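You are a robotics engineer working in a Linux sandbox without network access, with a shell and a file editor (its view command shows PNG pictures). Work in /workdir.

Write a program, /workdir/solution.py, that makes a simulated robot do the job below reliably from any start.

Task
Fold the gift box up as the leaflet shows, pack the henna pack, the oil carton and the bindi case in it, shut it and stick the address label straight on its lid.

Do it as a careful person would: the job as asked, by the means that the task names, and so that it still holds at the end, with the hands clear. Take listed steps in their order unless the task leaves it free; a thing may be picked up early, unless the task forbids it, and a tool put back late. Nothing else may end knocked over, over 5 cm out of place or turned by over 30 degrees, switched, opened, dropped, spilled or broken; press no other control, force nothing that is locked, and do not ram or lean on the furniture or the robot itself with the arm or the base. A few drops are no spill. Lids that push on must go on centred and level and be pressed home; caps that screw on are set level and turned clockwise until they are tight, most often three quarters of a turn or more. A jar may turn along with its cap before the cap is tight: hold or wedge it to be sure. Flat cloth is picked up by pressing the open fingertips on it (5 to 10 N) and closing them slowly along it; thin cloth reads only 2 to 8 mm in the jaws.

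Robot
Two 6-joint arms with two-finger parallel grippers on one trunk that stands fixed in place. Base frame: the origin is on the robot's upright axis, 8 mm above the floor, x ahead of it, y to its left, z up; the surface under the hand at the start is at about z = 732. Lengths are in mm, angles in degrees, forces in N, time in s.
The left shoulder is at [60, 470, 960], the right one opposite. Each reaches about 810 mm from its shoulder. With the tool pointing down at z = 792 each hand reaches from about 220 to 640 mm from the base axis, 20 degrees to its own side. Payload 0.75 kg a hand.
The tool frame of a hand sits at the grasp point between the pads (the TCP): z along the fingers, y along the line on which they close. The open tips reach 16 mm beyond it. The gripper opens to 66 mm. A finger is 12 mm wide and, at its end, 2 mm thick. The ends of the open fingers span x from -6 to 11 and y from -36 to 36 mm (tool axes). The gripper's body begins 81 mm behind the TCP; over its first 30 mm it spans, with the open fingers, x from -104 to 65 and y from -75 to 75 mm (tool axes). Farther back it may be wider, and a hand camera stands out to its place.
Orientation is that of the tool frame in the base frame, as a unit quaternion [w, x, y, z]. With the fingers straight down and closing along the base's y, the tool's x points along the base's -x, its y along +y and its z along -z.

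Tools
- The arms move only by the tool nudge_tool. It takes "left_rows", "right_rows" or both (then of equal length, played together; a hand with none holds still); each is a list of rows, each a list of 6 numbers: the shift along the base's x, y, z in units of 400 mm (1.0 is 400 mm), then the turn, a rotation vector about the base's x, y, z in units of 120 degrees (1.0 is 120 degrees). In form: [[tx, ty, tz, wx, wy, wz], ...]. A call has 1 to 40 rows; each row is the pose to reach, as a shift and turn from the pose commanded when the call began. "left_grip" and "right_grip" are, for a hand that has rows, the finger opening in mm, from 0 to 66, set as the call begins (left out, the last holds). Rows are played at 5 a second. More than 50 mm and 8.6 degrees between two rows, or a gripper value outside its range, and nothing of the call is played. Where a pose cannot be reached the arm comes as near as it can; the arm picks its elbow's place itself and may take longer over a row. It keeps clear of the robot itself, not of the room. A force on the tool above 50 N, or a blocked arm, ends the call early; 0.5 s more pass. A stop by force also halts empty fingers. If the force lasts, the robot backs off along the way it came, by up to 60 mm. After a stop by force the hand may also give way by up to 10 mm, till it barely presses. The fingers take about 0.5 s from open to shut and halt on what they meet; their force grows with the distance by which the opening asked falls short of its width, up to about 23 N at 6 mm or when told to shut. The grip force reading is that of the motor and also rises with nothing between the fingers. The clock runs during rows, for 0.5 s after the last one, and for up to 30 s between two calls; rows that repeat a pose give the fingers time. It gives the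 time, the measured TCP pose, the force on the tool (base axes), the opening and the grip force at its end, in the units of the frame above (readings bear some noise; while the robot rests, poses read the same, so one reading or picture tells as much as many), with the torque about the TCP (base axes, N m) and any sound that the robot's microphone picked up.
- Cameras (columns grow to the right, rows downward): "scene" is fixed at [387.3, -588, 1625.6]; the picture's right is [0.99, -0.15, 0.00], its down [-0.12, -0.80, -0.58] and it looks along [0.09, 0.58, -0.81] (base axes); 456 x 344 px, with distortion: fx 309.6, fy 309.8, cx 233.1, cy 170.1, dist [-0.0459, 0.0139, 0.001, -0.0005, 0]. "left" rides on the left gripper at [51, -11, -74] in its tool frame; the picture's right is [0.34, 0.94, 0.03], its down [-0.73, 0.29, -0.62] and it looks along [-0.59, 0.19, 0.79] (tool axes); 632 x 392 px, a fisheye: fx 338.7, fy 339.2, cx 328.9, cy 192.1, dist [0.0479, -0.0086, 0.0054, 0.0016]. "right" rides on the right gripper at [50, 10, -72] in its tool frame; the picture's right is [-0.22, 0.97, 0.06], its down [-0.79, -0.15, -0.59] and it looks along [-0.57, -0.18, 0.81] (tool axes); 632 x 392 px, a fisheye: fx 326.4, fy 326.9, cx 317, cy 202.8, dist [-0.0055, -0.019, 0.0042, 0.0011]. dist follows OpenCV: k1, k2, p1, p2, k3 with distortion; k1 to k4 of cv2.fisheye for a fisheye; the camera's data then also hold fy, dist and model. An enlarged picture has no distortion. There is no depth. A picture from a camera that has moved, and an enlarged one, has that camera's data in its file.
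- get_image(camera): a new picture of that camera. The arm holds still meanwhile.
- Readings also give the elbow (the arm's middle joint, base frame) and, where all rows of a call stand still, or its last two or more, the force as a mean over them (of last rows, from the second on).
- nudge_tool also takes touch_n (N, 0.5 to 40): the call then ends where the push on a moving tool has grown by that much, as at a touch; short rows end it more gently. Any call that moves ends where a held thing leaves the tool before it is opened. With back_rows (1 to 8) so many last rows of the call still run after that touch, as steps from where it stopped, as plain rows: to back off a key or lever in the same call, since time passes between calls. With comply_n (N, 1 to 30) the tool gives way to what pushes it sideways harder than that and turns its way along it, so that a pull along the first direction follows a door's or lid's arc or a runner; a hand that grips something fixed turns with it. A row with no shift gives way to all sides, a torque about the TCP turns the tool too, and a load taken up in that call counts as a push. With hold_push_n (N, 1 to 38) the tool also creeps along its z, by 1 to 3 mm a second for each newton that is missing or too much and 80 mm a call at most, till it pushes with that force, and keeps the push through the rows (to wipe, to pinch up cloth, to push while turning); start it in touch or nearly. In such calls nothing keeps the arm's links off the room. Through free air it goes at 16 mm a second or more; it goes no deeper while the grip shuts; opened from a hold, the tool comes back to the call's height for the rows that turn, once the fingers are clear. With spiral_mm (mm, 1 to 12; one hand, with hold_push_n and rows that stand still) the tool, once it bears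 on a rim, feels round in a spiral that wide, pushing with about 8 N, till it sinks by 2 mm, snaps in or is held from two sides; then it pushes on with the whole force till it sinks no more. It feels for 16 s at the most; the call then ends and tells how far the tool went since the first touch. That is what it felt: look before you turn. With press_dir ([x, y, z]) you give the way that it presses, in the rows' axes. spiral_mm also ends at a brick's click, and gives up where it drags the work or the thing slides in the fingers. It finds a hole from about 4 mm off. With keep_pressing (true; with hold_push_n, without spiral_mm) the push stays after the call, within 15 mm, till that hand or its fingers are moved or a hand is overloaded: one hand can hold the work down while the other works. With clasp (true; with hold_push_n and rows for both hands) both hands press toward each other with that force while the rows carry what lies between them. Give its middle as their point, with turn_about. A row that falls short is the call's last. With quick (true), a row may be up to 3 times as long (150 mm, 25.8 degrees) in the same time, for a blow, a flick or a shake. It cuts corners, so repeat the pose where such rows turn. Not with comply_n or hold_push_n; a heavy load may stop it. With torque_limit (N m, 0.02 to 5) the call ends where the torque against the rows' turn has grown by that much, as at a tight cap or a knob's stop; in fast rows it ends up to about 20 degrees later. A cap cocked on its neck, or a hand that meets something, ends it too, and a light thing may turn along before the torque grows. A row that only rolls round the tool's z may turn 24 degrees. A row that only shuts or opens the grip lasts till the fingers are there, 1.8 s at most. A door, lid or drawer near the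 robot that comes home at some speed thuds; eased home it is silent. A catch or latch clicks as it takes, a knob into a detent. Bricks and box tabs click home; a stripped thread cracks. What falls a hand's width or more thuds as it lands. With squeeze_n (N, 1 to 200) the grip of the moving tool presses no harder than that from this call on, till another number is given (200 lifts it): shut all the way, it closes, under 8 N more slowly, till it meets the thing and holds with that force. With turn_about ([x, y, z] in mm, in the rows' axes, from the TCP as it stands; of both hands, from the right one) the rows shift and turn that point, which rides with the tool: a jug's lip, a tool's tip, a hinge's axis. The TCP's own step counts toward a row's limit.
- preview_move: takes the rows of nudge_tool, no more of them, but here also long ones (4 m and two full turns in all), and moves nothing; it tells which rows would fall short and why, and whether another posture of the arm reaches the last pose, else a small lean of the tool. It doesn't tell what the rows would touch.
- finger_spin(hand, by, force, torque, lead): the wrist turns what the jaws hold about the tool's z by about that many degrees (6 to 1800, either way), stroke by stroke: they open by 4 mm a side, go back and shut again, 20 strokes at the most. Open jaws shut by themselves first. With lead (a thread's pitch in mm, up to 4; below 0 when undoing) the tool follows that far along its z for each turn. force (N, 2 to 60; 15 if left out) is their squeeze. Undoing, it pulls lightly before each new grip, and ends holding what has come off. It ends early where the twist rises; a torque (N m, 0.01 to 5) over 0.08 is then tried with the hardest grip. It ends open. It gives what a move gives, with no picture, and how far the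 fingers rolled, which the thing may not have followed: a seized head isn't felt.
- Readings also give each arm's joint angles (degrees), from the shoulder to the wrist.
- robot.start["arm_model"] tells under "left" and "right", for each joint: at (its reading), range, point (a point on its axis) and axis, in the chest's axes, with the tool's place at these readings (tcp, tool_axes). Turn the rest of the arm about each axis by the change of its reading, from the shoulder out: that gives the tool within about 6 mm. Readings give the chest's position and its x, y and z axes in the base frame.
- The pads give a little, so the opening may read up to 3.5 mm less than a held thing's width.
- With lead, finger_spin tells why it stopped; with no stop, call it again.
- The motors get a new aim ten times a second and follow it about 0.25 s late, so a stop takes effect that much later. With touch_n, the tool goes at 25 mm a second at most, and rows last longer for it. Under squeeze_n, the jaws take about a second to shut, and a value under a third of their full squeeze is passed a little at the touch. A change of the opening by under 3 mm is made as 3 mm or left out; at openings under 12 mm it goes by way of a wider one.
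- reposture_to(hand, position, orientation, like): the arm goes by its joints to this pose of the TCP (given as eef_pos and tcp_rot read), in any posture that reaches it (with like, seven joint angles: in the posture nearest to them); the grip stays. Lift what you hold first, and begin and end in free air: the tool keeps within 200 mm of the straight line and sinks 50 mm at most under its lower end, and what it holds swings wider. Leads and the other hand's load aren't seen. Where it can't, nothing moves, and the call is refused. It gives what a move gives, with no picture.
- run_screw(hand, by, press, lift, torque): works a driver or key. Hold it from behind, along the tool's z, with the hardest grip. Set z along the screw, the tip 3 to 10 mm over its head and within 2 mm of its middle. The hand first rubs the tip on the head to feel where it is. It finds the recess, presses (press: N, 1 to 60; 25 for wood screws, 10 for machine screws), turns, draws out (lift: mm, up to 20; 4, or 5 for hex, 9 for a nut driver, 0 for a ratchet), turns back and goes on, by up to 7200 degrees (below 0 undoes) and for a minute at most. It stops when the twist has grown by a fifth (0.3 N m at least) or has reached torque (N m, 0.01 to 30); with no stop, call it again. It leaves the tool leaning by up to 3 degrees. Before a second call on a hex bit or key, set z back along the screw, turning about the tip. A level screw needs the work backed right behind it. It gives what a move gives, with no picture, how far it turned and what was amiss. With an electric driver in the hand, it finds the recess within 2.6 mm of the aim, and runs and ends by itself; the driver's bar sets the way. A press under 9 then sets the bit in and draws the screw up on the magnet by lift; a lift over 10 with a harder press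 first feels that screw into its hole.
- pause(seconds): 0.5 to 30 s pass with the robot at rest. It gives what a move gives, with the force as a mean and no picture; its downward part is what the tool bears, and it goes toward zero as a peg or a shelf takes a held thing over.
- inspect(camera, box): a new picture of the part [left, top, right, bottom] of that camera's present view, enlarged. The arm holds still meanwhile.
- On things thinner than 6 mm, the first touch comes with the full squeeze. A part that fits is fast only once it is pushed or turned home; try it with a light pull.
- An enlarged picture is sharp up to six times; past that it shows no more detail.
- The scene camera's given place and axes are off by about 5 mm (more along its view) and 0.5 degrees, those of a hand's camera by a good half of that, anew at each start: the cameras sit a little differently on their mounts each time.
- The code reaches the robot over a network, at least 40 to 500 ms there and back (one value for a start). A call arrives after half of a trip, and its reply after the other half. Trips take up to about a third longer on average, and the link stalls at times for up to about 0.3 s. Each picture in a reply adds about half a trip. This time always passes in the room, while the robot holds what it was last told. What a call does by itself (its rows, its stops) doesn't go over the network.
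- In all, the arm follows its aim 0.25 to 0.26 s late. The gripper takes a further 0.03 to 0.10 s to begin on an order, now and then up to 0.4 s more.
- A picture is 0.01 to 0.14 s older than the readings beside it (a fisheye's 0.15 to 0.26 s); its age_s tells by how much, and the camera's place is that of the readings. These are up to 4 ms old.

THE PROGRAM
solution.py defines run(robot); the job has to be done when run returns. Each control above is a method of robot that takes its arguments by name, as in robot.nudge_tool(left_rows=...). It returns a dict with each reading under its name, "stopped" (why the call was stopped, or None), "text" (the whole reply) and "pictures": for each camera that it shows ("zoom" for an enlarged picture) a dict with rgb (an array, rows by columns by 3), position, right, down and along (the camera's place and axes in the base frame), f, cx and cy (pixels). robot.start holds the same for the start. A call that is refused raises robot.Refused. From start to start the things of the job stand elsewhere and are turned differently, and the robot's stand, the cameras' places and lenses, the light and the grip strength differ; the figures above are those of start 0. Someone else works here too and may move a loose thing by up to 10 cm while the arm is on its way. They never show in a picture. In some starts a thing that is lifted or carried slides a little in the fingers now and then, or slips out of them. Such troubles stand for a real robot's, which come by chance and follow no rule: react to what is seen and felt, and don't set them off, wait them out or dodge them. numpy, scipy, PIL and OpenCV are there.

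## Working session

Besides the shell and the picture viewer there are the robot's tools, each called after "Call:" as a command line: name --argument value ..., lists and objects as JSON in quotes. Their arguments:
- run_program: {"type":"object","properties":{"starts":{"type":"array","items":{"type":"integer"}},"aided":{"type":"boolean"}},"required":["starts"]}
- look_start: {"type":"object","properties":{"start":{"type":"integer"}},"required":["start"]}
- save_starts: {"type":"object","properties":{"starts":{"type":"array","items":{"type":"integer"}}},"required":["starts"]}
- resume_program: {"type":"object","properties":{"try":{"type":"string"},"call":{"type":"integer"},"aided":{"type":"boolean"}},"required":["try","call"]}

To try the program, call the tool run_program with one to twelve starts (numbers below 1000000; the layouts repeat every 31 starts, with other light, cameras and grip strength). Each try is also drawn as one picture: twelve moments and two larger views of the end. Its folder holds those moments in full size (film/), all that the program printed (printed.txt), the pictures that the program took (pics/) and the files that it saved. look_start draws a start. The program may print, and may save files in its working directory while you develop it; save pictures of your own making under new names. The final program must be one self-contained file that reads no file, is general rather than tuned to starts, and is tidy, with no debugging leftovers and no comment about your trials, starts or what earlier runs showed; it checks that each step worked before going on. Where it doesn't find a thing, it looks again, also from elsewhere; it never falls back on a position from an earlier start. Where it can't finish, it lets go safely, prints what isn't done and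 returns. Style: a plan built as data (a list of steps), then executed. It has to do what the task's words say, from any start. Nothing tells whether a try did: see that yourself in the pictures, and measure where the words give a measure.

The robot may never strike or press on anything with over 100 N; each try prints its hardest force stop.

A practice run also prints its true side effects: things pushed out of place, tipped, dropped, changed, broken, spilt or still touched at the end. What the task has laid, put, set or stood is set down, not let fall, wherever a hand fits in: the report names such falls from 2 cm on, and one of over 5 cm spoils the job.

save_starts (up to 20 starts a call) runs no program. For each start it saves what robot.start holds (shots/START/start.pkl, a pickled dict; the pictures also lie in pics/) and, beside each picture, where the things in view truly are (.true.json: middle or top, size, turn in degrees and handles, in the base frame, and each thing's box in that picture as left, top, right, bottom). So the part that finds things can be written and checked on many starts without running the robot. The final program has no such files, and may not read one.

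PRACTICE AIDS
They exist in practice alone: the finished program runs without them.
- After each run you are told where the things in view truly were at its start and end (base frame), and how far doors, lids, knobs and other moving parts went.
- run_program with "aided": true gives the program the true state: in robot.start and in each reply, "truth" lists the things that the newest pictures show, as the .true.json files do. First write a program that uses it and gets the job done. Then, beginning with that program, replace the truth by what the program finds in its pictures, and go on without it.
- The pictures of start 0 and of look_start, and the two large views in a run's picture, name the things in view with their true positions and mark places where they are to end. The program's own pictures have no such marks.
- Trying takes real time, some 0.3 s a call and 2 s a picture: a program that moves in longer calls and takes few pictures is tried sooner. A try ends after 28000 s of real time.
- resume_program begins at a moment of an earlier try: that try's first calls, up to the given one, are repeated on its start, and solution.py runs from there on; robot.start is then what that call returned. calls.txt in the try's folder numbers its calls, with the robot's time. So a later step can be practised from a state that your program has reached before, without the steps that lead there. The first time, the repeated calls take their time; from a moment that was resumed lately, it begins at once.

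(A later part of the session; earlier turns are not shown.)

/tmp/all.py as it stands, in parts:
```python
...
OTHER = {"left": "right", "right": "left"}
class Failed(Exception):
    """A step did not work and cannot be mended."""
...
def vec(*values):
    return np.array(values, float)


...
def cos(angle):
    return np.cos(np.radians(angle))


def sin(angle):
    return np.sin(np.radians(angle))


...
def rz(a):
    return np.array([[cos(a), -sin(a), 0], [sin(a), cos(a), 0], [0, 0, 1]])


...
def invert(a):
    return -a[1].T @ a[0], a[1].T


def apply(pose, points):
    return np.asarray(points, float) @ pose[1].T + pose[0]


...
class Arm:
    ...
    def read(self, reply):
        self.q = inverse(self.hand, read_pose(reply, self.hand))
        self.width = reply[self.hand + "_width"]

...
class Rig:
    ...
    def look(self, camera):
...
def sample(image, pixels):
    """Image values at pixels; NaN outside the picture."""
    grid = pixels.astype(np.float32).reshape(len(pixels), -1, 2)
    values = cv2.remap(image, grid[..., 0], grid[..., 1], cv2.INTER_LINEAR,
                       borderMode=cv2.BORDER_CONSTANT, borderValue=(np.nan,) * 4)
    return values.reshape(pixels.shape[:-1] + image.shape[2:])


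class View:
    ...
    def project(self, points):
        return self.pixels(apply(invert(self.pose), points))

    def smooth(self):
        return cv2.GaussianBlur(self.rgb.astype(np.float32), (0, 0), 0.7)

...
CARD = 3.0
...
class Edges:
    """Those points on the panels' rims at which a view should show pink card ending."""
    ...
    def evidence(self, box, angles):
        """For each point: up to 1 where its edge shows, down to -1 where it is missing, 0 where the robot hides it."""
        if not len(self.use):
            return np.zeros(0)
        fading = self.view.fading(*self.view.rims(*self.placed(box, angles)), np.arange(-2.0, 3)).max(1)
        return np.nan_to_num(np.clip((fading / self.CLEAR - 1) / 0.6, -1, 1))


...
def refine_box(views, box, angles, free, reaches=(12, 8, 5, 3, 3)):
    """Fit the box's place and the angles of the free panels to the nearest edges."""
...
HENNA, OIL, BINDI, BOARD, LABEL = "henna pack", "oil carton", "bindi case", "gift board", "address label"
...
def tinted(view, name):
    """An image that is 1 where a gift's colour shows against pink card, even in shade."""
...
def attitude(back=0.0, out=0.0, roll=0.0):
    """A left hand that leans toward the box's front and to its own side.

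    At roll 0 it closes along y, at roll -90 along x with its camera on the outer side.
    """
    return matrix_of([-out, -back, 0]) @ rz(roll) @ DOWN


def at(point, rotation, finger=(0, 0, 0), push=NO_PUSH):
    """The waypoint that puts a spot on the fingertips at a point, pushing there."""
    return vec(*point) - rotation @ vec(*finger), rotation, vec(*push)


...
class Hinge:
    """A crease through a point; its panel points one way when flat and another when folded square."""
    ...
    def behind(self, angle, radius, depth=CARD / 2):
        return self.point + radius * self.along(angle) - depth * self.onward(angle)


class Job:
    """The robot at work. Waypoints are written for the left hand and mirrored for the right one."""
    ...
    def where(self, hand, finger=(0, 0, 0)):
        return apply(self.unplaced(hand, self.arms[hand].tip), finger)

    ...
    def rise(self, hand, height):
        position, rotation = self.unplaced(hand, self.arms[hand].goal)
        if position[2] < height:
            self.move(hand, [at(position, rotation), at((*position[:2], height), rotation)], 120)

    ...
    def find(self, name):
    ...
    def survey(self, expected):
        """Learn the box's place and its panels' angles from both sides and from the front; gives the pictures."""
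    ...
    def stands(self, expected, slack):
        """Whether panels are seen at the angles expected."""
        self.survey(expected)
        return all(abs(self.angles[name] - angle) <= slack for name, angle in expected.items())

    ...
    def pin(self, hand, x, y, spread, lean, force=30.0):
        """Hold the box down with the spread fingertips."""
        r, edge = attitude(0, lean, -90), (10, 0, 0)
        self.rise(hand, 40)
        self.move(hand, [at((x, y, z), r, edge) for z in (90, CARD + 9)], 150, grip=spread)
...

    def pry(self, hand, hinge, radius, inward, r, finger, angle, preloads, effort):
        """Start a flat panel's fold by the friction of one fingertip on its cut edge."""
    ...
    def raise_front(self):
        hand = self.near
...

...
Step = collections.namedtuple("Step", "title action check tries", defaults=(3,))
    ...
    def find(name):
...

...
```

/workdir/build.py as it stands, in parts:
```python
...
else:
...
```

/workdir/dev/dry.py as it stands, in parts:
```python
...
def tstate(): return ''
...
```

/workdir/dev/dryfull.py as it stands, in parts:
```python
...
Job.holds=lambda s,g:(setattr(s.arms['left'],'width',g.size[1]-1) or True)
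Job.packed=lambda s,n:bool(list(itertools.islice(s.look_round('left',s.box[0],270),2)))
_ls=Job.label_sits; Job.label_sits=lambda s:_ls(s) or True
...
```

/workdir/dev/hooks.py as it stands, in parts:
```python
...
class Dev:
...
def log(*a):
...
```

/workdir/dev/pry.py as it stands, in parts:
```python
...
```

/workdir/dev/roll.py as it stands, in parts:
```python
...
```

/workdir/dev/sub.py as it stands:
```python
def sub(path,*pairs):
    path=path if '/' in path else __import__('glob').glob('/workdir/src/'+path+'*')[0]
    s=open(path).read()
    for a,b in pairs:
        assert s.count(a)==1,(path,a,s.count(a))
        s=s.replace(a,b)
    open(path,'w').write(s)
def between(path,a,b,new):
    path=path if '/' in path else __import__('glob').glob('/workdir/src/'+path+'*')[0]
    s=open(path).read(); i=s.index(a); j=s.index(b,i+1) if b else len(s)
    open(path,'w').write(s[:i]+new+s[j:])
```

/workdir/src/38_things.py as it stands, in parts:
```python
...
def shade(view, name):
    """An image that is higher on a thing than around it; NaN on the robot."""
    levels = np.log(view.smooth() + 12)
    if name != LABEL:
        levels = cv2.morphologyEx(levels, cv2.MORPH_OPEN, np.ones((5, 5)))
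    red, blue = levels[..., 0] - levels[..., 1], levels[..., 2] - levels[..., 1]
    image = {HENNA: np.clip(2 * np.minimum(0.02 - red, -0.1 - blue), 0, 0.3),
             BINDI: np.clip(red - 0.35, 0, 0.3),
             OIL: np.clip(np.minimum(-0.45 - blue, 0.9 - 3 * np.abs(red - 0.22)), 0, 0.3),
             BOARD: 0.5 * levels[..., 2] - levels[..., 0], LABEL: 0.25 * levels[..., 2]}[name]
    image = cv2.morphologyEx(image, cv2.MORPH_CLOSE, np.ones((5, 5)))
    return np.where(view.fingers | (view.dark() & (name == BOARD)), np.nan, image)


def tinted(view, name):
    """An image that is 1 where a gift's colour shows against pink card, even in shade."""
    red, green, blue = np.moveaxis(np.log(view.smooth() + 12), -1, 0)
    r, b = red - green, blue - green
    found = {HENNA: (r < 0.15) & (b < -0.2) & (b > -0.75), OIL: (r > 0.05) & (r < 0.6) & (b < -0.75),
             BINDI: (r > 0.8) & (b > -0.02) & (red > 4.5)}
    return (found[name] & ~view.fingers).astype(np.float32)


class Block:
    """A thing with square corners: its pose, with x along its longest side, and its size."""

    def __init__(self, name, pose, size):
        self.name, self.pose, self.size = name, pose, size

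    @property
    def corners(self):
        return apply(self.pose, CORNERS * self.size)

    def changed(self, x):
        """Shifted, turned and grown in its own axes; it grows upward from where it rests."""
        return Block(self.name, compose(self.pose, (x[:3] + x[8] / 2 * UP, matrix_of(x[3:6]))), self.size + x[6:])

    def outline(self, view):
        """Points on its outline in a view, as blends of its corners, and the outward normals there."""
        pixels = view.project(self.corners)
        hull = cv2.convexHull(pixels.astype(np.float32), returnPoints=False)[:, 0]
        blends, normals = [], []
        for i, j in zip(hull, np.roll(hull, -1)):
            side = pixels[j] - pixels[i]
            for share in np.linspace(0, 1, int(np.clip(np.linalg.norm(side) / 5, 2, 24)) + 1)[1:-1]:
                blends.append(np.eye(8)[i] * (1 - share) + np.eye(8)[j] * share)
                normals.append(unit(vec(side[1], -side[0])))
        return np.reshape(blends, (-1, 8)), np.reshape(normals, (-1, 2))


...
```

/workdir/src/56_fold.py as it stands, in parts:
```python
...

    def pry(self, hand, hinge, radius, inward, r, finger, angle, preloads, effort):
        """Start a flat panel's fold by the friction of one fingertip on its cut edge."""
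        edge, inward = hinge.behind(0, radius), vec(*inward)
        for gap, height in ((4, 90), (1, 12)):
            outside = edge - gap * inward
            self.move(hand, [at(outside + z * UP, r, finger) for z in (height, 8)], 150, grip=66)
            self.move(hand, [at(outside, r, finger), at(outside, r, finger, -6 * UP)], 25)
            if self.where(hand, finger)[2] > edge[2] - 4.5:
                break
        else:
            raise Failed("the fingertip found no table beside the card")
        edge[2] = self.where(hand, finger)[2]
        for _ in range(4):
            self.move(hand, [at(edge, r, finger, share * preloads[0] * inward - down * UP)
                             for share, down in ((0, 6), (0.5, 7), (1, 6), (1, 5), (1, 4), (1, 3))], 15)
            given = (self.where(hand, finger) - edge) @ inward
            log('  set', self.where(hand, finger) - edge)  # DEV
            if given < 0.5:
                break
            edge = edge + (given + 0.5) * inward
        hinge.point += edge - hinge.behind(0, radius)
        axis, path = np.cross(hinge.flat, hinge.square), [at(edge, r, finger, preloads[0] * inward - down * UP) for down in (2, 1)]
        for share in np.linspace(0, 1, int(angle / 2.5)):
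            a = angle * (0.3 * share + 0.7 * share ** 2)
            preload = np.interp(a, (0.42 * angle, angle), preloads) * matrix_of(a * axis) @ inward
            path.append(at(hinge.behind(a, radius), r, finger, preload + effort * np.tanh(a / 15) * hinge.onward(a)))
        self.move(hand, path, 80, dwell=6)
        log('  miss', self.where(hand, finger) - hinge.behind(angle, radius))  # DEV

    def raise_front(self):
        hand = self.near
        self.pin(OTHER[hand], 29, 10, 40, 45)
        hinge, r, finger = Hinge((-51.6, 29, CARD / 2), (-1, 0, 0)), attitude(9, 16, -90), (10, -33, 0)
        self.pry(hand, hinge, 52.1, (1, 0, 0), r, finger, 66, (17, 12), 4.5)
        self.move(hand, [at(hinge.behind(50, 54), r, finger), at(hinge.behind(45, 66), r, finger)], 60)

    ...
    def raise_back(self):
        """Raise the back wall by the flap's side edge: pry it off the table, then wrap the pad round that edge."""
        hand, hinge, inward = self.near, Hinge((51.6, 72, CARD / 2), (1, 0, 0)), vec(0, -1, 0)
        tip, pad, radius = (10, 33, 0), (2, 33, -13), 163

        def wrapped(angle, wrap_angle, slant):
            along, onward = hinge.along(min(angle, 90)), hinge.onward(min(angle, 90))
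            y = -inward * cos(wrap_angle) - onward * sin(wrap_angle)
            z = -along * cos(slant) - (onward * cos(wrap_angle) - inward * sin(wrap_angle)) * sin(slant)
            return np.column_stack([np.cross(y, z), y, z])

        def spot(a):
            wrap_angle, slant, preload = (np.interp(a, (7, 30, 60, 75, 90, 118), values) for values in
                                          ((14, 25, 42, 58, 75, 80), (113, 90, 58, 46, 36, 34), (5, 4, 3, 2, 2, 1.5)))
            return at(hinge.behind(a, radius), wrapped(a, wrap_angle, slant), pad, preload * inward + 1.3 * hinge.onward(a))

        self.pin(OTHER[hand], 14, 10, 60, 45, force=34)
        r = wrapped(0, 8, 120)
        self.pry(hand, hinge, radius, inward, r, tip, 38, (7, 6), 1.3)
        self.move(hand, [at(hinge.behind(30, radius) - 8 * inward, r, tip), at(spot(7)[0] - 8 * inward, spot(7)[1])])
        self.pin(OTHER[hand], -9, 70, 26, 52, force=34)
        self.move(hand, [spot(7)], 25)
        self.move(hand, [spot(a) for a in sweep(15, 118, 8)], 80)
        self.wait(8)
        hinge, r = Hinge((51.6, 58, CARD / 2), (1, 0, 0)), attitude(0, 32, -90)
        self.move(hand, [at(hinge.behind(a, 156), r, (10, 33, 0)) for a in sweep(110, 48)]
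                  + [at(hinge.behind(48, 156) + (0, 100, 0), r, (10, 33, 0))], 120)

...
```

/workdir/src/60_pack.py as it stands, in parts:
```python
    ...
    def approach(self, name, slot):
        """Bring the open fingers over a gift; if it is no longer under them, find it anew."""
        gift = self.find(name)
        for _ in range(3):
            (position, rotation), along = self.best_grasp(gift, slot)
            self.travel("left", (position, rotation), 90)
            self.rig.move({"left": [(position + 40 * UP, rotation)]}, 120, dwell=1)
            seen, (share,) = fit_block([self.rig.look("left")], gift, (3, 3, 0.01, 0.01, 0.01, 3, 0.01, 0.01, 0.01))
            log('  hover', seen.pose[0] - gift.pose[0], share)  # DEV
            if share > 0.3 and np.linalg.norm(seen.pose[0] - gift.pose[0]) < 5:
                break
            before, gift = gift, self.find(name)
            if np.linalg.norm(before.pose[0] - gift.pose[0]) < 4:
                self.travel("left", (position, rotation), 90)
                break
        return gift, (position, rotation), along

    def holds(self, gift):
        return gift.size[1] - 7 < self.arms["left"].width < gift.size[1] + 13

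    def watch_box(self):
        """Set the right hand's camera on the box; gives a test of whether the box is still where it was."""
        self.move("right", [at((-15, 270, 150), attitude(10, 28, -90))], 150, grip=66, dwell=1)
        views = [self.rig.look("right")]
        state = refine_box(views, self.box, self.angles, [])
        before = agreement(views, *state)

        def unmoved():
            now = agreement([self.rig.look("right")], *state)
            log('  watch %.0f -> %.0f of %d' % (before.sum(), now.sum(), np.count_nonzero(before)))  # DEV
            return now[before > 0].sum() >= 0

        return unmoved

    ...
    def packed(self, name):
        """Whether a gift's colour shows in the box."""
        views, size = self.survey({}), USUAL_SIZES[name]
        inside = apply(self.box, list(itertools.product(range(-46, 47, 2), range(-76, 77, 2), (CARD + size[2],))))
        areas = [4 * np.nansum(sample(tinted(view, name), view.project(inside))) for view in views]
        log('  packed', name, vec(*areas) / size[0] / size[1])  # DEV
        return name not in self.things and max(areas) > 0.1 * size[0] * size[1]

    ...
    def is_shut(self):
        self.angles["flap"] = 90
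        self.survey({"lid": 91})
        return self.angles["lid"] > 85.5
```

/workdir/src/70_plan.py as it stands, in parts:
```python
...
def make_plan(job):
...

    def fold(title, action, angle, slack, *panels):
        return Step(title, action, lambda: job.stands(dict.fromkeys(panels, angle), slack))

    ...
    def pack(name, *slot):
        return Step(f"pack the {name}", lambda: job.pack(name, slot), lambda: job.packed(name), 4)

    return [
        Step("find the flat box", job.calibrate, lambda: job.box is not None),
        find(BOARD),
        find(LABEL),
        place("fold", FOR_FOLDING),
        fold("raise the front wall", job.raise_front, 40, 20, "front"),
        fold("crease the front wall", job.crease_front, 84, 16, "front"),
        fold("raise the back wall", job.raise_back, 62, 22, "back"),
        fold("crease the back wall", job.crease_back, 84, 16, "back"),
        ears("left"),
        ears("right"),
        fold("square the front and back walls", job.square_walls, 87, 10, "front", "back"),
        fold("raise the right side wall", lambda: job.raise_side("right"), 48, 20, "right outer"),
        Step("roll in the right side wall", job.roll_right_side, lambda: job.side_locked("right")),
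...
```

```bash
cd /workdir && cat > /tmp/p.py <<'E'
exec(open('/workdir/dev/sub.py').read())
sub('38',('LABEL: 0.25 * levels[..., 2]}','LABEL: 0.25 * levels[..., 2] - 0.5 * np.clip(red, 0.05, 0.45)}'))
between('38','def tinted(','class Block','''def tinted(view, name, card):
    """An image that is 1 where a gift's colour shows, judged against some points on the pink card."""
    levels = np.where(view.fingers, np.nan, np.moveaxis(np.log(view.smooth() + 12), -1, 0))
    red, green, blue = (level - np.nanmedian(sample(level, view.project(card))) for level in levels)
    r, b = red - green, blue - green
    found = {HENNA: (r < -0.4) & (red < -0.45), OIL: (b < -0.45) & (red > -0.2) & (r < 0.1), BINDI: (r > 0.25) & (r + red > 0.35)}
    return found[name].astype(np.float32)


''')
between('60','        views = [self.rig.look("right")]','        return unmoved','''        view = self.rig.look("right")
        state = refine_box([view], self.box, self.angles, [])
        edges = Edges(view, *state)
        shown = edges.evidence(*state) > 0

        def unmoved():
            edges.view = self.rig.look("right")
            log('  watch %.0f of %d' % (edges.evidence(*state)[shown].sum(), shown.sum()))  # DEV
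            return edges.evidence(*state)[shown].sum() >= 0

''')
sub('60',('''        areas = [4 * np.nansum(sample(tinted(view, name), view.project(inside))) for view in views]''',
'''        card = apply(self.box, list(itertools.product((50,), range(-60, 61, 10), range(40, 111, 10))))
        areas = [4 * np.nansum(sample(tinted(view, name, card), view.project(inside))) for view in views]'''),
('return name not in self.things and max(areas) > 0.1 * size[0] * size[1]','return max(areas) > 0.15 * size[0] * size[1]'),
('''        self.angles["flap"] = 90
        self.survey({"lid": 91})
        return self.angles["lid"] > 85.5''','''        self.angles.update({"flap": 88, "left wing": 89, "right wing": 89})
        self.survey({"lid": 91})
        return self.angles["lid"] > 84'''))
sub('56',('''            if self.where(hand, finger)[2] > edge[2] - 4.5:
                break
        else:
            raise Failed("the fingertip found no table beside the card")
''','''            if self.where(hand, finger)[2] > edge[2] - sinking:
                break
        else:
            raise Failed("the fingertip found no table beside the card")
'''),('angle, preloads, effort):','angle, preloads, effort, sinking):'),('(17, 12), 4.5)','(17, 12), 4.5, 5)'),('(7, 6), 1.3)','(7, 6), 1.3, 12)'),
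('''            if given < 0.5:
                break
''','''            if given < 0.5:
                break
            if given > 14:
                raise Failed("the fingertip slid over the card")
'''))
E
python3 /tmp/p.py; ./V 082_start8 4 4 150 | head -9; ./V 079_start1 4 4 150 | head -7
cat > dev/e64.py <<'E'
def experiment(job):
    mv=Job.move
    def m(self,hands,path,speed=100.0,*a,**k):
        if len(path)>20:
            for i in range(0,16,2): mv(self,hands,path[i:i+2],speed)
            return mv(self,hands,path[16:],speed,*a,**k)
        return mv(self,hands,path,speed,*a,**k)
    Job.move=m
    job.raise_front()
E
python3 build.py e64 082_start8 s4
```

```text
#### 4 raise the front wall
#116 R [29 -3 19] e[-1.7 -1.3 -1.5] F[-3 -3 2] w40 |  
#117 R [29 -3 10] e[0 -1.2 -1.7] F[4 5 25] w40 |  
#118 L [-75 20 16] e[0.8 1.7 0 ] F[-1 -1 2] w66 R [29 -3 10] e[0 -1.2 -1.8] F[3 4 27] w40 |  
#119 L [-75 20 8] e[1 1.5 -0.5] F[1 -1 14] w66 R [29 -3 10] e[0 -1.4 -1.8] F[4 5 27] w40 |  
#120 L [-71 20 8] e[0.2 0.3 0.2] F[-16 3 -2] w66 R [29 -3 10] e[0 -1.8 -2 ] F[14 4 24] w40 | y2 
  set [ 0.03 -0.    0.48]
#121 L [-42 20 56] e[15.5 14.2 -9.2] F[-3 3 -0] w66 R [29 -3 10] e[-0.3 -1.6 -1.9] F[3 -0 23] w40 |  
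  miss [15.22 13.13 -9.02]
#### 4 raise the front wall
#130 L [29 3 19] e[0.4 -1 -0.8] F[-4 3 3] w40 |  
#131 L [29 3 10] e[0.5 -0.4 0.2] F[4 -6 29] w40 |  
#132 L [29 3 10] e[0.6 -0.4 0.2] F[4 -4 29] w40 R [-75 -20 16] e[0.2 0.1 1.2] F[1 1 3] w66 |  
#133 L [29 3 10] e[0.6 -0.4 0.2] F[3 -4 31] w40 R [-75 -20 8] e[-2.7 -4.1 -7 ] F[1 1 2] w66 |  
#134 L [29 3 10] e[0.6 0 0.1] F[17 -6 27] w40 R [-71 -20 1] e[-3 -3.1 -0.3] F[-20 -9 6] w66 |  
  set [-3.01  3.27 -0.01]
resume 082_start8 call 115
```

Call:
resume_program --try "082_start8" --call 115 --aided true

```text
start 8: the program ran to its end; ended at 221 s after 15 calls; force stops 0; side effects: bk box is still touched; picture: runs/083_start8/film.png
truly, at the start (base frame, mm): gift box middle [335.0, 2.0, 751.0], turned -88.0 degrees; henna pack middle [397.0, 277.0, 766.0], turned -52.0 degrees; gift box inside top [339.0, 2.0, 752.0], turned -88.0 degrees; oil carton middle [489.0, 335.0, 768.0], turned 27.0 degrees; bindi case middle [554.0, 380.0, 765.0], turned 37.0 degrees; address label middle [341.0, -351.0, 825.0], turned -93.0 degrees; gift board middle [484.0, 343.0, 753.0], turned 132.0 degrees; gift box right outer wall middle [339.0, -113.0, 751.0], turned to -0.0 degrees (shut 90.0, open 0.0); gift box right wall top middle [340.0, -143.0, 751.0], turned to -0.0 degrees (shut 90.0, open 0.0); gift box right back ear middle [415.0, -103.0, 751.0], turned to 0.0 degrees (shut 90.0, open 0.0); gift box right front ear middle [262.0, -108.0, 751.0], turned to -0.0 degrees (shut 90.0, open 0.0); gift box right inner wall middle [341.0, -172.0, 751.0], turned to -0.0 degrees (shut 90.0, open 0.0); gift box back wall middle [413.0, 4.0, 751.0], turned to -0.0 degrees (shut 90.0, open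 0.0); gift box front wall middle [257.0, -1.0, 751.0], turned to 0.0 degrees (shut 90.0, open 0.0); gift box right lid wing middle [493.0, -90.0, 751.0], turned to 0.0 degrees (shut 90.0, open 0.0); gift box lid middle [489.0, 7.0, 751.0], turned to -0.0 degrees (shut 90.0, open 0.0)
truly, at the end (base frame, mm): gift box middle [358.0, 32.0, 751.0], turned -88.0 degrees; henna pack middle [397.0, 277.0, 766.0], turned -52.0 degrees; gift box inside top [362.0, 32.0, 752.0], turned -88.0 degrees; oil carton middle [489.0, 335.0, 768.0], turned 27.0 degrees; bindi case middle [554.0, 380.0, 765.0], turned 37.0 degrees; address label middle [341.0, -351.0, 825.0], turned -93.0 degrees; gift box back wall middle [436.0, 35.0, 751.0], turned to 0.0 degrees (shut 90.0, open 0.0); gift box front wall middle [280.0, 29.0, 751.0], turned to 0.0 degrees (shut 90.0, open 0.0); gift box right outer wall middle [363.0, -83.0, 751.0], turned to 0.1 degrees (shut 90.0, open 0.0); gift box left front ear middle [277.0, 136.0, 751.0], turned to 0.0 degrees (shut 90.0, open 0.0); gift box right back ear middle [439.0, -72.0, 751.0], turned to 0.1 degrees (shut 90.0, open 0.0); gift box lid middle [512.0, 38.0, 751.0], turned to -0.0 degrees (shut 90.0, open 0.0); gift box left outer wall middle [354.0, 147.0, 751.0], turned to 0.1 degrees (shut 90.0, open 0.0); gift box left back ear middle [431.0, 142.0, 751.0], turned to 0.1 degrees (shut 90.0, open 0.0); gift box right wall top middle [364.0, -113.0, 751.0], turned to 0.1 degrees (shut 90.0, open 0.0); gift box right front ear middle [286.0, -78.0, 751.0], turned to 0.0 degrees (shut 90.0, open 0.0)
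truly, parts that move: gift box right outer wall turns from 90 (shut) to 0 (open) degrees: -0 at the start, -0 to 0.1 on the way, 0.1 at the end; gift box right wall top turns from 90 (shut) to 0 (open) degrees: -0 at the start, -0 to 0.1 on the way, 0.1 at the end; gift box right back ear turns from 90 (shut) to 0 (open) degrees: 0 at the start, 0 to 0.1 on the way, 0.1 at the end; gift box right front ear turns from 90 (shut) to 0 (open) degrees: -0 at the start, -0 to -0 on the way, 0 at the end; gift box right inner wall turns from 90 (shut) to 0 (open) degrees: -0 at the start, -0 to -0 on the way, 0 at the end; gift box back wall turns from 90 (shut) to 0 (open) degrees: -0 at the start, -0 to -0 on the way, 0 at the end; gift box front wall turns from 90 (shut) to 0 (open) degrees: 0 at the start, 0 to 0 on the way, 0 at the end; gift box right lid wing turns from 90 (shut) to 0 (open) degrees: 0 at the start, 0 to 0 on the way, 0 at the end
```

```bash
cd /workdir && cut -c1-150 $(ls -d runs/083*)/log.txt
```

```text
#116 R [29 -3 19] e[-1.5 -0.6 -1.7] F[-4 -3 3] w40 | box[358,32,751] y3 t0 
#117 R [29 -3 10] e[-0.2 -0.4 -1.7] F[4 3 29] w40 |  
#118 L [-75 20 16] e[0.5 0.9 -0 ] F[1 -1 2] w66 R [29 -3 10] e[-0.3 -0.4 -1.7] F[3 4 27] w40 |  
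#119 L [-75 20 8] e[0.8 1.6 -0.4] F[0 1 12] w66 R [29 -3 10] e[-0.2 -0.6 -1.7] F[5 7 28] w40 |  
#120 L [-71 20 8] e[0.4 0.3 -0.2] F[-17 4 -1] w66 R [29 -3 10] e[-0.2 -1.1 -1.7] F[16 7 23] w40 | box[359,32,751] y2 
  set [ 0.26 -0.07  0.08]
#121 L [-71 20 8] e[0.5 -1.1 0.2] F[-17 -0 -2] w66 R [29 -3 10] e[-0.2 -1.1 -1.7] F[16 8 23] w40 |  
#122 L [-71 20 8] e[0.5 -1.1 -0.7] F[-16 -0 -3] w66 R [29 -3 10] e[-0.2 -1.1 -1.8] F[14 6 24] w40 |  
#123 L [-71 20 10] e[0.4 -1 -1.3] F[-16 0 -4] w66 R [29 -3 10] e[-0.3 -1.2 -1.8] F[14 6 23] w40 |  
#124 L [-71 20 13] e[42.6 12.8 7.1] F[0 -0 -3] w66 R [29 -3 10] e[-0.6 -1.2 -1.7] F[13 3 27] w40 | box[358,32,751] 
#125 L [-71 20 16] e[42.3 12.4 5.9] F[-0 0 -3] w66 R [29 -3 10] e[-0.6 -1.2 -1.7] F[12 3 28] w40 |  
#126 L [-70 20 19] e[41.7 12.5 5.8] F[1 1 -3] w66 R [29 -3 10] e[-0.6 -1.2 -1.7] F[13 2 28] w40 |  
#127 L [-69 20 23] e[40.6 13 4.4] F[-0 -1 -3] w66 R [29 -3 10] e[-0.7 -1.2 -1.7] F[14 4 27] w40 |  
#128 L [-68 20 28] e[39 12.7 4 ] F[1 -2 -4] w66 R [29 -3 10] e[-0.7 -1.2 -1.7] F[14 3 27] w40 |  
#129 L [-42 20 56] e[16.7 14 -7.8] F[-3 2 0] w66 R [29 -3 10] e[-0.9 -0.8 -1.7] F[6 1 21] w40 |  
  miss [16.47 13.1  -7.63]
#130 L [-67 20 55] e[1.8 1.3 -0.7] F[3 -4 -3] w66 R [29 -3 10] e[-0.9 -0.7 -1.6] F[3 4 18] w40 |  
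END box[358, 32, 751] y2 t0 
```

```bash
cd /workdir && cat > dev/e64.py <<'E'
def experiment(job):
    mv=Job.move; Dev.quiet=True
    def m(self,hands,path,speed=100.0,*a,**k):
        if len(path)>20:
            mv(self,hands,path[:12],speed); log('   RESULT',tstate(),self.rig.reply[hands+'_contact_force']); 
            return mv(self,hands,[at(path[11][0]-(6,0,0),path[11][1])],speed)
        return mv(self,hands,path,speed,*a,**k)
    Job.move=m
    hand=job.near
    job.pin(OTHER[hand], 29, 10, 40, 45)
    for back,out,roll,pre in ((9,16,-90,17),(9,16,-102,17),(9,16,-90,12),(9,16,-102,12),(9,16,-115,17),(9,16,-115,12),(9,6,-96,17),(9,6,-96,12),(9,25,-105,17),(9,16,-102,9),(9,16,-90,17),(9,16,-102,17)):
        log('VAR',back,out,roll,pre)
        hinge, r, finger = Hinge((-51.6, 29, CARD / 2), (-1, 0, 0)), attitude(back, out, roll), (10, -33, 0)
        try: job.pry(hand, hinge, 52.1, (1, 0, 0), r, finger, 66, (pre, 12), 4.5,5)
        except Failed as e: log(e); job.rise(hand,60)
E
python3 build.py e64 082_start8 s4
```

```text
resume 082_start8 call 115
```

Call:
resume_program --try "082_start8" --call 115 --aided true

```text
start 8: the program ran to its end; ended at 346 s after 71 calls; force stops 0; side effects: bk box is still touched; picture: runs/084_start8/film.png
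truly, at the start (base frame, mm): gift box middle [335.0, 2.0, 751.0], turned -88.0 degrees; henna pack middle [397.0, 277.0, 766.0], turned -52.0 degrees; gift box inside top [339.0, 2.0, 752.0], turned -88.0 degrees; oil carton middle [489.0, 335.0, 768.0], turned 27.0 degrees; bindi case middle [554.0, 380.0, 765.0], turned 37.0 degrees; address label middle [341.0, -351.0, 825.0], turned -93.0 degrees; gift board middle [484.0, 343.0, 753.0], turned 132.0 degrees; gift box right outer wall middle [339.0, -113.0, 751.0], turned to -0.0 degrees (shut 90.0, open 0.0); gift box right wall top middle [340.0, -143.0, 751.0], turned to -0.0 degrees (shut 90.0, open 0.0); gift box right back ear middle [415.0, -103.0, 751.0], turned to 0.0 degrees (shut 90.0, open 0.0); gift box right front ear middle [262.0, -108.0, 751.0], turned to -0.0 degrees (shut 90.0, open 0.0); gift box right inner wall middle [341.0, -172.0, 751.0], turned to -0.0 degrees (shut 90.0, open 0.0); gift box back wall middle [413.0, 4.0, 751.0], turned to -0.0 degrees (shut 90.0, open 0.0); gift box front wall middle [257.0, -1.0, 751.0], turned to 0.0 degrees (shut 90.0, open 0.0); gift box right lid wing middle [493.0, -90.0, 751.0], turned to 0.0 degrees (shut 90.0, open 0.0); gift box lid middle [489.0, 7.0, 751.0], turned to -0.0 degrees (shut 90.0, open 0.0)
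truly, at the end (base frame, mm): gift box middle [365.0, 31.0, 751.0], turned -91.0 degrees; henna pack middle [397.0, 277.0, 766.0], turned -52.0 degrees; gift box inside top [369.0, 31.0, 752.0], turned -91.0 degrees; oil carton middle [489.0, 335.0, 768.0], turned 27.0 degrees; bindi case middle [554.0, 380.0, 765.0], turned 37.0 degrees; address label middle [341.0, -351.0, 825.0], turned -93.0 degrees; gift box front wall middle [288.0, 33.0, 751.0], turned to -0.0 degrees (shut 90.0, open 0.0); gift box back wall middle [443.0, 30.0, 751.0], turned to 0.1 degrees (shut 90.0, open 0.0); gift box left front ear middle [291.0, 140.0, 751.0], turned to 0.3 degrees (shut 90.0, open 0.0); gift box right outer wall middle [363.0, -83.0, 751.0], turned to 0.6 degrees (shut 90.0, open 0.0); gift box right back ear middle [440.0, -77.0, 751.0], turned to 0.3 degrees (shut 90.0, open 0.0); gift box right front ear middle [286.0, -74.0, 751.0], turned to 1.1 degrees (shut 90.0, open 0.0); gift box left outer wall middle [368.0, 146.0, 751.0], turned to 0.4 degrees (shut 90.0, open 0.0); gift box lid middle [520.0, 28.0, 751.0], turned to -0.1 degrees (shut 90.0, open 0.0); gift box right wall top middle [362.0, -113.0, 752.0], turned to 0.1 degrees (shut 90.0, open 0.0); gift box left back ear middle [444.0, 137.0, 751.0], turned to 0.4 degrees (shut 90.0, open 0.0)
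truly, parts that move: gift box right outer wall turns from 90 (shut) to 0 (open) degrees: -0 at the start, -0 to 0.6 on the way, 0.6 at the end; gift box right wall top turns from 90 (shut) to 0 (open) degrees: -0 at the start, -0 to 0.1 on the way, 0.1 at the end; gift box right back ear turns from 90 (shut) to 0 (open) degrees: 0 at the start, 0 to 0.3 on the way, 0.3 at the end; gift box right front ear turns from 90 (shut) to 0 (open) degrees: -0 at the start, -0 to 1.1 on the way, 1.1 at the end; gift box right inner wall turns from 90 (shut) to 0 (open) degrees: -0 at the start, -0 to -0 on the way, 0 at the end; gift box back wall turns from 90 (shut) to 0 (open) degrees: -0 at the start, -0 to 0.1 on the way, 0.1 at the end; gift box front wall turns from 90 (shut) to 0 (open) degrees: 0 at the start, 0 to 10 on the way, -0 at the end; gift box right lid wing turns from 90 (shut) to 0 (open) degrees: 0 at the start, 0 to 0 on the way, 0 at the end
```

```bash
cd /workdir && grep -v miss $(ls -d runs/084*)/log.txt | cut -c1-110 | tr '\n' ' ' | sed 's/VAR/\nVAR/g' | tr -s ' '
```

```text
VAR 9 16 -90 17 set [ 0.24 -0.11 0.12] RESULT box[358, 32, 751] y2 t0 [0.0, -0.1, -3.4] 
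VAR 9 16 -102 17 set [ 0.92 -0.44 0.15] set [-0.53 -0.41 -0.16] RESULT box[359, 32, 751] y2 t0 F=10 [-15.9, -0.9, -4.8] 
VAR 9 16 -90 12 set [1.1 0.74 0.66] set [-0.4 -0.17 -0.13] RESULT box[359, 32, 751] y2 t0 [-0.4, -1.2, -3.2] 
VAR 9 16 -102 12 set [2.18 0.84 0.4 ] set [-0.62 0.76 -0.26] RESULT box[360, 32, 751] y1 t0 F=10 [-11.7, 0.0, -5.6] 
VAR 9 16 -115 17 set [3.12 0.28 0.42] set [-0.56 0.45 0.1 ] RESULT box[360, 32, 751] y1 t0 F=9 [-14.9, -0.8, -4.5] 
VAR 9 16 -115 12 set [3.98 0.45 0.13] set [-0.47 0.38 -0.17] RESULT box[361, 32, 751] y1 t0 F=10 [-11.0, 0.5, -5.3] 
VAR 9 6 -96 17 set [ 4.72 -0.06 -0.01] set [-0.53 -0.15 -0.11] RESULT box[362, 31, 751] y0 t0 F=10 [-14.7, -1.3, -5.3] 
VAR 9 6 -96 12 set [5.87 1. 0.1 ] set [-0.59 0.91 -0.37] RESULT box[363, 32, 751] y0 t0 F=10 [-9.6, -0.4, -4.7] 
VAR 9 25 -105 17 set [41.58 9.38 7.49] the fingertip slid over the card 
VAR 9 16 -102 9 set [6.91 1.31 1.01] set [-0.72 1.14 -0.07] RESULT box[363, 31, 751] y0 t0 F=9 Rfe=1 [-9.0, 0.5, -6.1] 
VAR 9 16 -90 17 set [7.13 2.4 0.44] set [-0.46 -1.9 -0.24] RESULT box[364, 31, 751] y-1 t0 Rfe=1? [-0.2, 0.2, -2.2] 
VAR 9 16 -102 17 set [8.87 1.35 0.52] set [-0.43 0.86 -0.21] RESULT box[365, 32, 751] y-1 t0 F=8 Rfe=1 [-14.1, -1.5, -5.1] END box[365, 31, 751] y-1 t0 Rfe=1 
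```

```bash
cd /workdir
cat > /tmp/t5.py <<'E'
exec(open('/workdir/dev/lib.py').read())
hinge, inward = Hinge((51.6, 72, CARD / 2), (1, 0, 0)), vec(0, -1, 0)
def wrapped(angle, wrap_angle, slant):
    along, onward = hinge.along(min(angle, 90)), hinge.onward(min(angle, 90))
    y = -inward * cos(wrap_angle) - onward * sin(wrap_angle)
    z = -along * cos(slant) - (onward * cos(wrap_angle) - inward * sin(wrap_angle)) * sin(slant)
    return np.column_stack([np.cross(y, z), y, z])
print(wrapped(0,8,120)); print(wrapped(0,8,120)@rz(8)); print(wrapped(0,8,120)@rz(-8)); print(attitude(9,16,-103))
E
python3 /tmp/t5.py; for r in 081 082; do python3 dev/pry.py $r 6 | cut -c1-120; done
```

```text
[[-0.87 -0.    0.5 ]
 [-0.07  0.99 -0.12]
 [-0.5  -0.14 -0.86]]
[[-0.86  0.12  0.5 ]
 [ 0.07  0.99 -0.12]
 [-0.51 -0.07 -0.86]]
[[-0.86 -0.12  0.5 ]
 [-0.21  0.97 -0.12]
 [-0.47 -0.21 -0.86]]
[[ 0.24  0.96  0.15]
 [ 0.94 -0.2  -0.27]
 [-0.23  0.21 -0.95]]
_start0 6 s[-2.9,-1.2,0.6] s[-2.7,0.2,0.7] m[-0.2,1.1,-4.9]  B 61/61 ||
_start1 6 s[-3.4,-2.6,2.7] s[-2.8,0.3,-0.3] m[-1.8,0.3,-5.0]  B 62/61 ||
_start2 6 s[-0.5,-3.0,0.6] s[0.3,-1.4,2.1] s[-0.1,0.2,0.2] m[0.3,0.3,-3.1]  B 62/61 ||
_start6 6 s[-2.5,-1.2,1.3] s[-2.4,-0.3,0.7] m[-0.3,-0.6,-4.2]  B 62/61 ||
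_start9 6 s[-1.9,-3.1,1.1] s[-1.2,-2.6,2.1] s[-1.0,0.5,-0.3] m[1.1,-0.1,-5.9]  B 61/61 ||
start13 6 s[-1.2,-2.4,1.4] s[-1.1,0.7,0.0] m[0.9,-0.6,-3.1]  B 62/61 ||
start16 6 s[-2.9,-7.5,1.6] s[-1.3,-3.4,2.1] s[-1.1,-3.1,1.1] s[0.8,-5.5,3.4] m[-12.5,-26.3,2.8]  B 63/56 ||
start17 6 s[-1.7,-1.2,1.1] s[-1.5,0.2,0.9] m[1.1,0.3,-4.5]  B 61/61 ||
_start0 6 s[-2.6,-1.5,0.6] s[-2.6,0.4,1.0] m[-0.4,-0.1,-3.5]  B 61/61 ||
_start3 6 s[-1.2,-2.1,1.6] s[-0.7,0.4,0.3] m[1.1,0.2,-3.7]  B 62/61 ||
_start5 6 s[-15.1,-29.8,4.0] s[-16.3,-29.1,3.8] s[-17.9,-30.7,4.8]  B -0/0 || s[-1.0,-0.9,0.4] s[-1.0,-1.7,-0.7] s[-1.6,
_start6 6 s[-4.4,-1.5,-0.1] s[-3.2,-1.6,-0.2] s[-2.4,-1.2,-0.3] s[-1.2,-1.5,2.2] m[0.6,0.9,-4.6]  B 65/61 ||
_start7 6 s[-0.5,-2.6,2.5] s[-0.4,0.4,0.4] m[0.8,-1.0,-2.1]  B 61/60 ||
_start8 6 s[-2.7,-2.5,1.9] s[-1.7,0.3,-0.4] m[0.1,-0.1,-5.1]  B 62/61 ||
start10 6 s[-1.5,-2.1,1.9] s[-1.2,-0.0,0.6] m[0.8,-0.2,-3.9]  B 61/61 ||
start11 6 s[-2.7,-2.0,1.5] s[-2.2,-0.1,-0.2] m[-17.4,-16.3,-2.8]  B 62/61 ||
start15 6 s[-1.1,-5.7,1.2] s[-0.6,-1.1,1.7] s[-0.4,-0.3,0.7] m[2.0,-0.7,-3.1]  B 62/59 ||
start16 6 s[-2.6,-5.2,1.1] s[-1.7,-2.2,0.7] s[-1.6,-2.8,1.1] s[-0.0,-4.7,3.1] m[-14.2,-26.1,2.1]  B 61/58 ||
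```

```bash
cd /workdir && cat > /tmp/p.py <<'E'
exec(open('/workdir/dev/sub.py').read())
sub('56',('attitude(9, 16, -90), (10, -33, 0)','attitude(9, 15, -103), (10, -33, 0)'),('(17, 12), 4.5','(15, 12), 4.5'),
('r = wrapped(0, 8, 120)','r = wrapped(0, 8, 120) @ rz(-8)'),('(7, 6), 1.3','(6, 5), 1.3'),
('by the friction of one fingertip on its cut edge','by the friction of one fingertip\'s lower corner on its cut edge'))
sub('60',('''        gift = self.find(name)
        for _ in range(3):
''','''        gift = self.find(name)
        for _ in range(3):
            if self.in_box(name):
                raise Failed(f"the {name} lies in the box already")
'''),
('''    def holds(self, gift):''','''    def in_box(self, name):
        return name in self.things and np.all(np.abs(apply(invert(self.box), self.things[name].pose[0])[:2]) < (52, 88))

    def holds(self, gift):'''),
('return max(areas) > 0.15','return self.in_box(name) or max(areas) > 0.15'))
sub('70',('def fold(title, action, angle, slack, *panels):\n        return Step(title, action, lambda: job.stands(dict.fromkeys(panels, angle), slack))',
 'def fold(title, action, angle, slack, *panels):\n        return Step(title, action, lambda: job.stands(dict.fromkeys(panels, angle), slack), 4)'),
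 ('job.raise_front, 40, 20,','job.raise_front, 42, 25,'))
E
python3 /tmp/p.py; ./D "[2,4,0,1]" 20; python3 build.py full; python3 dev/roll.py 082 | cut -c1-130; cat runs/082*/log.txt | grep -A12 "#### 2[123]" | grep seen | sed 's/.*\] //' | cut -c1-80 | head -20
```

```text
== 2 ['[369. -50.] -8', '[375. -60.] 0', '[375.   0.] 0']
  pry/raise_front L hands -3 mount/rail 27
  raise_front L hands 0 mount/rail 0
17   ~~~~~~~~^^
  File "/tmp/all.py", line 1761, in <lambda>
    return Step(f"pack the {name}", lambda: job.pack(name, slot), lambda: job.packed(name), 4)
                                            ~~~~~~~~^^^^^^^^^^^^
  File "/tmp/all.py", line 1534, in pack
    edges = Edges(view, *state)
  File "/tmp/all.py", line 614, in __init__
    eyes = np.array([apply(invert(pose), view.pose[0]) for pose in poses])
                                         ^^^^^^^^^
AttributeError: 'NoneType' object has no attribute 'pose'
== 4 ['[381. -90.] -8', '[ 363. -100.] 4', '[375.   0.] 0']
  pry/raise_front L hands -3 mount/rail 27
  raise_front L hands 0 mount/rail 0
17   ~~~~~~~~^^
  File "/tmp/all.py", line 1761, in <lambda>
    return Step(f"pack the {name}", lambda: job.pack(name, slot), lambda: job.packed(name), 4)
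                                            ~~~~~~~~^^^^^^^^^^^^
_start0 r 23N 98/16 98/22 98/36 98/41 98/50 98/59 70/110(9) 71/104 71/104 71/109(8) 74/106(12) 75/104 77/102 77/103(9) 80/100(11)!
_start0 l 24N 98/16 98/21 99/36 98/52 98/60 70/110(9) 73/100 73/100 72/108(8) 75/105(12) 76/102 77/102 80/101(8)
_start3 r 33N 96/21 96/26 97/41 98/40 98/51 98/60 69/111(9) 71/104 71/104 76/104(9) 85/95(10)!
_start3 l 34N 98/16 98/23 98/40 98/40 98/52 98/60 75/106(9) 77/102 78/101 82/99(8)!
_start5 r 28N 99/17 98/20 98/35 98/40 98/50 99/56 69/111(9) 71/106 71/106 70/110(8) 88/92(12)!
_start5 l 28N 98/15 98/22 99/34 99/34 99/49 98/60 70/111(9) 72/102 73/100 71/109(8) 84/96(10)!
_start6 r 22N 98/17 98/23 98/38 98/52 98/60 70/110(9) 70/109 70/108 71/109(9) 81/99(12)!
_start6 l 23N 98/21 98/26 98/40 98/52 98/61 70/110(9) 70/108 70/108 74/107(8) 81/100(11)!
_start7 r 29N 98/17 98/23 98/38 98/41 98/50 99/59 69/111(9) 71/106 71/106 71/110(9) 88/93(11)!
_start7 l 29N 99/20 99/25 98/39 98/53 98/60 68/112(9) 72/102 72/100 73/107(8) 85/95(10)!
_start8 r 34N 98/18 99/21 99/36 98/38 98/51 98/59 70/110(9) 70/109 70/108 72/109(8) 83/97(11)!
_start8 l 34N 98/20 98/25 98/39 98/51 98/59 69/111(9) 72/102 72/102 74/106(8) 84/96(10)!
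start10 r 33N 96/22 95/26 96/41 98/41 98/52 98/60 68/112(9) 71/105 71/105 71/109(9) 87/93(10)!
start10 l 34N 99/16 99/22 99/37 99/37 99/49 99/58 68/112(9) 71/106(13) 71/106 74/107(8) 86/94(10)!
start11 r 34N 99/20 98/25 98/42 99/51 92/66 69/111(9) 71/106 71/106 70/110(9) 80/100(11)!
start11 l 34N 99/20 98/24 99/39 99/52 98/59 69/111(9) 72/102 72/102 72/109(8) 80/100(10)!
start15 r 32N 98/17 98/22 98/39 98/52 98/59 71/110(9) 70/108 70/108 71/109(8) 89/92(11)!
start15 l 32N 88/31 90/32 99/37 99/49 99/57 68/112(9) 72/102 73/100 72/108(8) 83/97(10)!
start16 r 34N 97/18 96/24 98/38 98/52 98/58 66/114(9) 71/106 71/106 70/110(8) 87/93(11)!
start16 l 34N 93/24 95/27 98/37 98/50 98/59 67/113(9) 72/102 73/100 72/108(8) 82/98(9)!
-0.2 Lw 82/83 Lt 90/81 Li 90/98 Rw 82/81
-0.4 Lw 83/83 Lt 90/85 Rw 85/84 Rt 90/84 Ri 90/96
0.1 Lw 80/83 Lt 90/85 Li 90/94 Rw 83/84
-0.1 Lw 86/89 Lt 90/84 Li 90/96 Rw 86/86 Rt 90/83 Ri 90/96
```

```bash
cd /workdir && sed -i 's/^Job.packed=/Job.watch_box=lambda s:(s.move("right", [at((-15, 270, 150), attitude(10, 28, -90))], 150, grip=66, dwell=1) or (lambda:True))\nJob.packed=/' dev/dryfull.py && sed -i 's/attitude(9, 15, -103)/attitude(9, 17, -102)/' src/56_fold.py && ./D "[2,4,0,1]" 20; grep -h GAP runs/082*/log.txt | cut -c1-140 | head
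```

```text
== 2 ['[369. -50.] -8', '[375. -60.] 0', '[375.   0.] 0', '[375.   0.] 0']
  pry/raise_front L hands -2 mount/rail 27
  raise_front L hands 0 mount/rail 0
== 4 ['[381. -90.] -8', '[ 363. -100.] 4', '[375.   0.] 0', '[375.   0.] 0']
  pry/raise_front L hands -2 mount/rail 27
  raise_front L hands 0 mount/rail 0
== 0 ['[375.  40.] 0', '[375.  40.] 0', '[375.  40.] 0', '[375.  40.] 0']
  pry/raise_front L hands -2 rail/mount 27
  raise_front L hands 0 rail/mount 0
#129 L [14 3 10] e[2.6 2.6 -1 ] F[1 6 26] w60 R [223 20 7] e[-19.3 30.7 6 ] F[-4 -4 -1] w66 GAP -8 rail/cam |  
#130 L [17 8 11] e[1.2 -1.4 0.4] F[0 -1 -4] w60 GAP -7 rail/cam |  
#131 L [17 8 12] e[-0.4 0.4 -1.2] F[3 -5 -5] w66 GAP -6 rail/cam |  
#133 R [203 50 17] e[-1 -1 -3.6] F[7 6 -2] w66 GAP 8 fin+1/cam |  
#134 R [202 50 18] e[-0.4 -0.8 -3.4] F[10 8 -3] w66 GAP 7 fin+1/cam |  
#135 R [182 43 53] e[-0.2 -1.3 -3.6] F[9 7 -3] w66 GAP 4 fin+1/cam |  
#346 R [-4 -83 12] e[0.4 0.6 0.5] F[1 -0 -0] w38 GAP 8 rail/rail | Rfe=89 Rbe=89 Rt=89 
```

```bash
cd /workdir && cat > /tmp/p.py <<'E'
exec(open('/workdir/dev/sub.py').read())
sub('56',('attitude(9, 17, -102)','attitude(9, 16, -90)'),(' @ rz(-8)',''),
('inward, r, finger, angle, preloads','inward, square, finger, angle, preloads'),
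('''        edge, inward = hinge.behind(0, radius), vec(*inward)
''','''        def corner_first(a):
            return square @ rz(-np.sign(finger[1]) * np.interp(a, (20, 55), (11, 0)))

        edge, inward, r = hinge.behind(0, radius), vec(*inward), corner_first(0)
'''),
('path.append(at(hinge.behind(a, radius), r, finger','path.append(at(hinge.behind(a, radius), corner_first(a), finger'))
E
python3 /tmp/p.py; ./D "[2,4,0,1]" 20; python3 build.py full
```

```text
== 2 ['[369. -50.] -8', '[375. -60.] 0', '[375.   0.] 0', '[375.   0.] 0']
  pry/raise_front L hands 8 mount/rail 21
== 4 ['[381. -90.] -8', '[ 363. -100.] 4', '[375.   0.] 0', '[375.   0.] 0']
  pry/raise_front L hands 8 mount/rail 21
== 0 ['[375.  40.] 0', '[375.  40.] 0', '[375.  40.] 0', '[375.  40.] 0']
  pry/raise_front L hands 8 rail/mount 21
```

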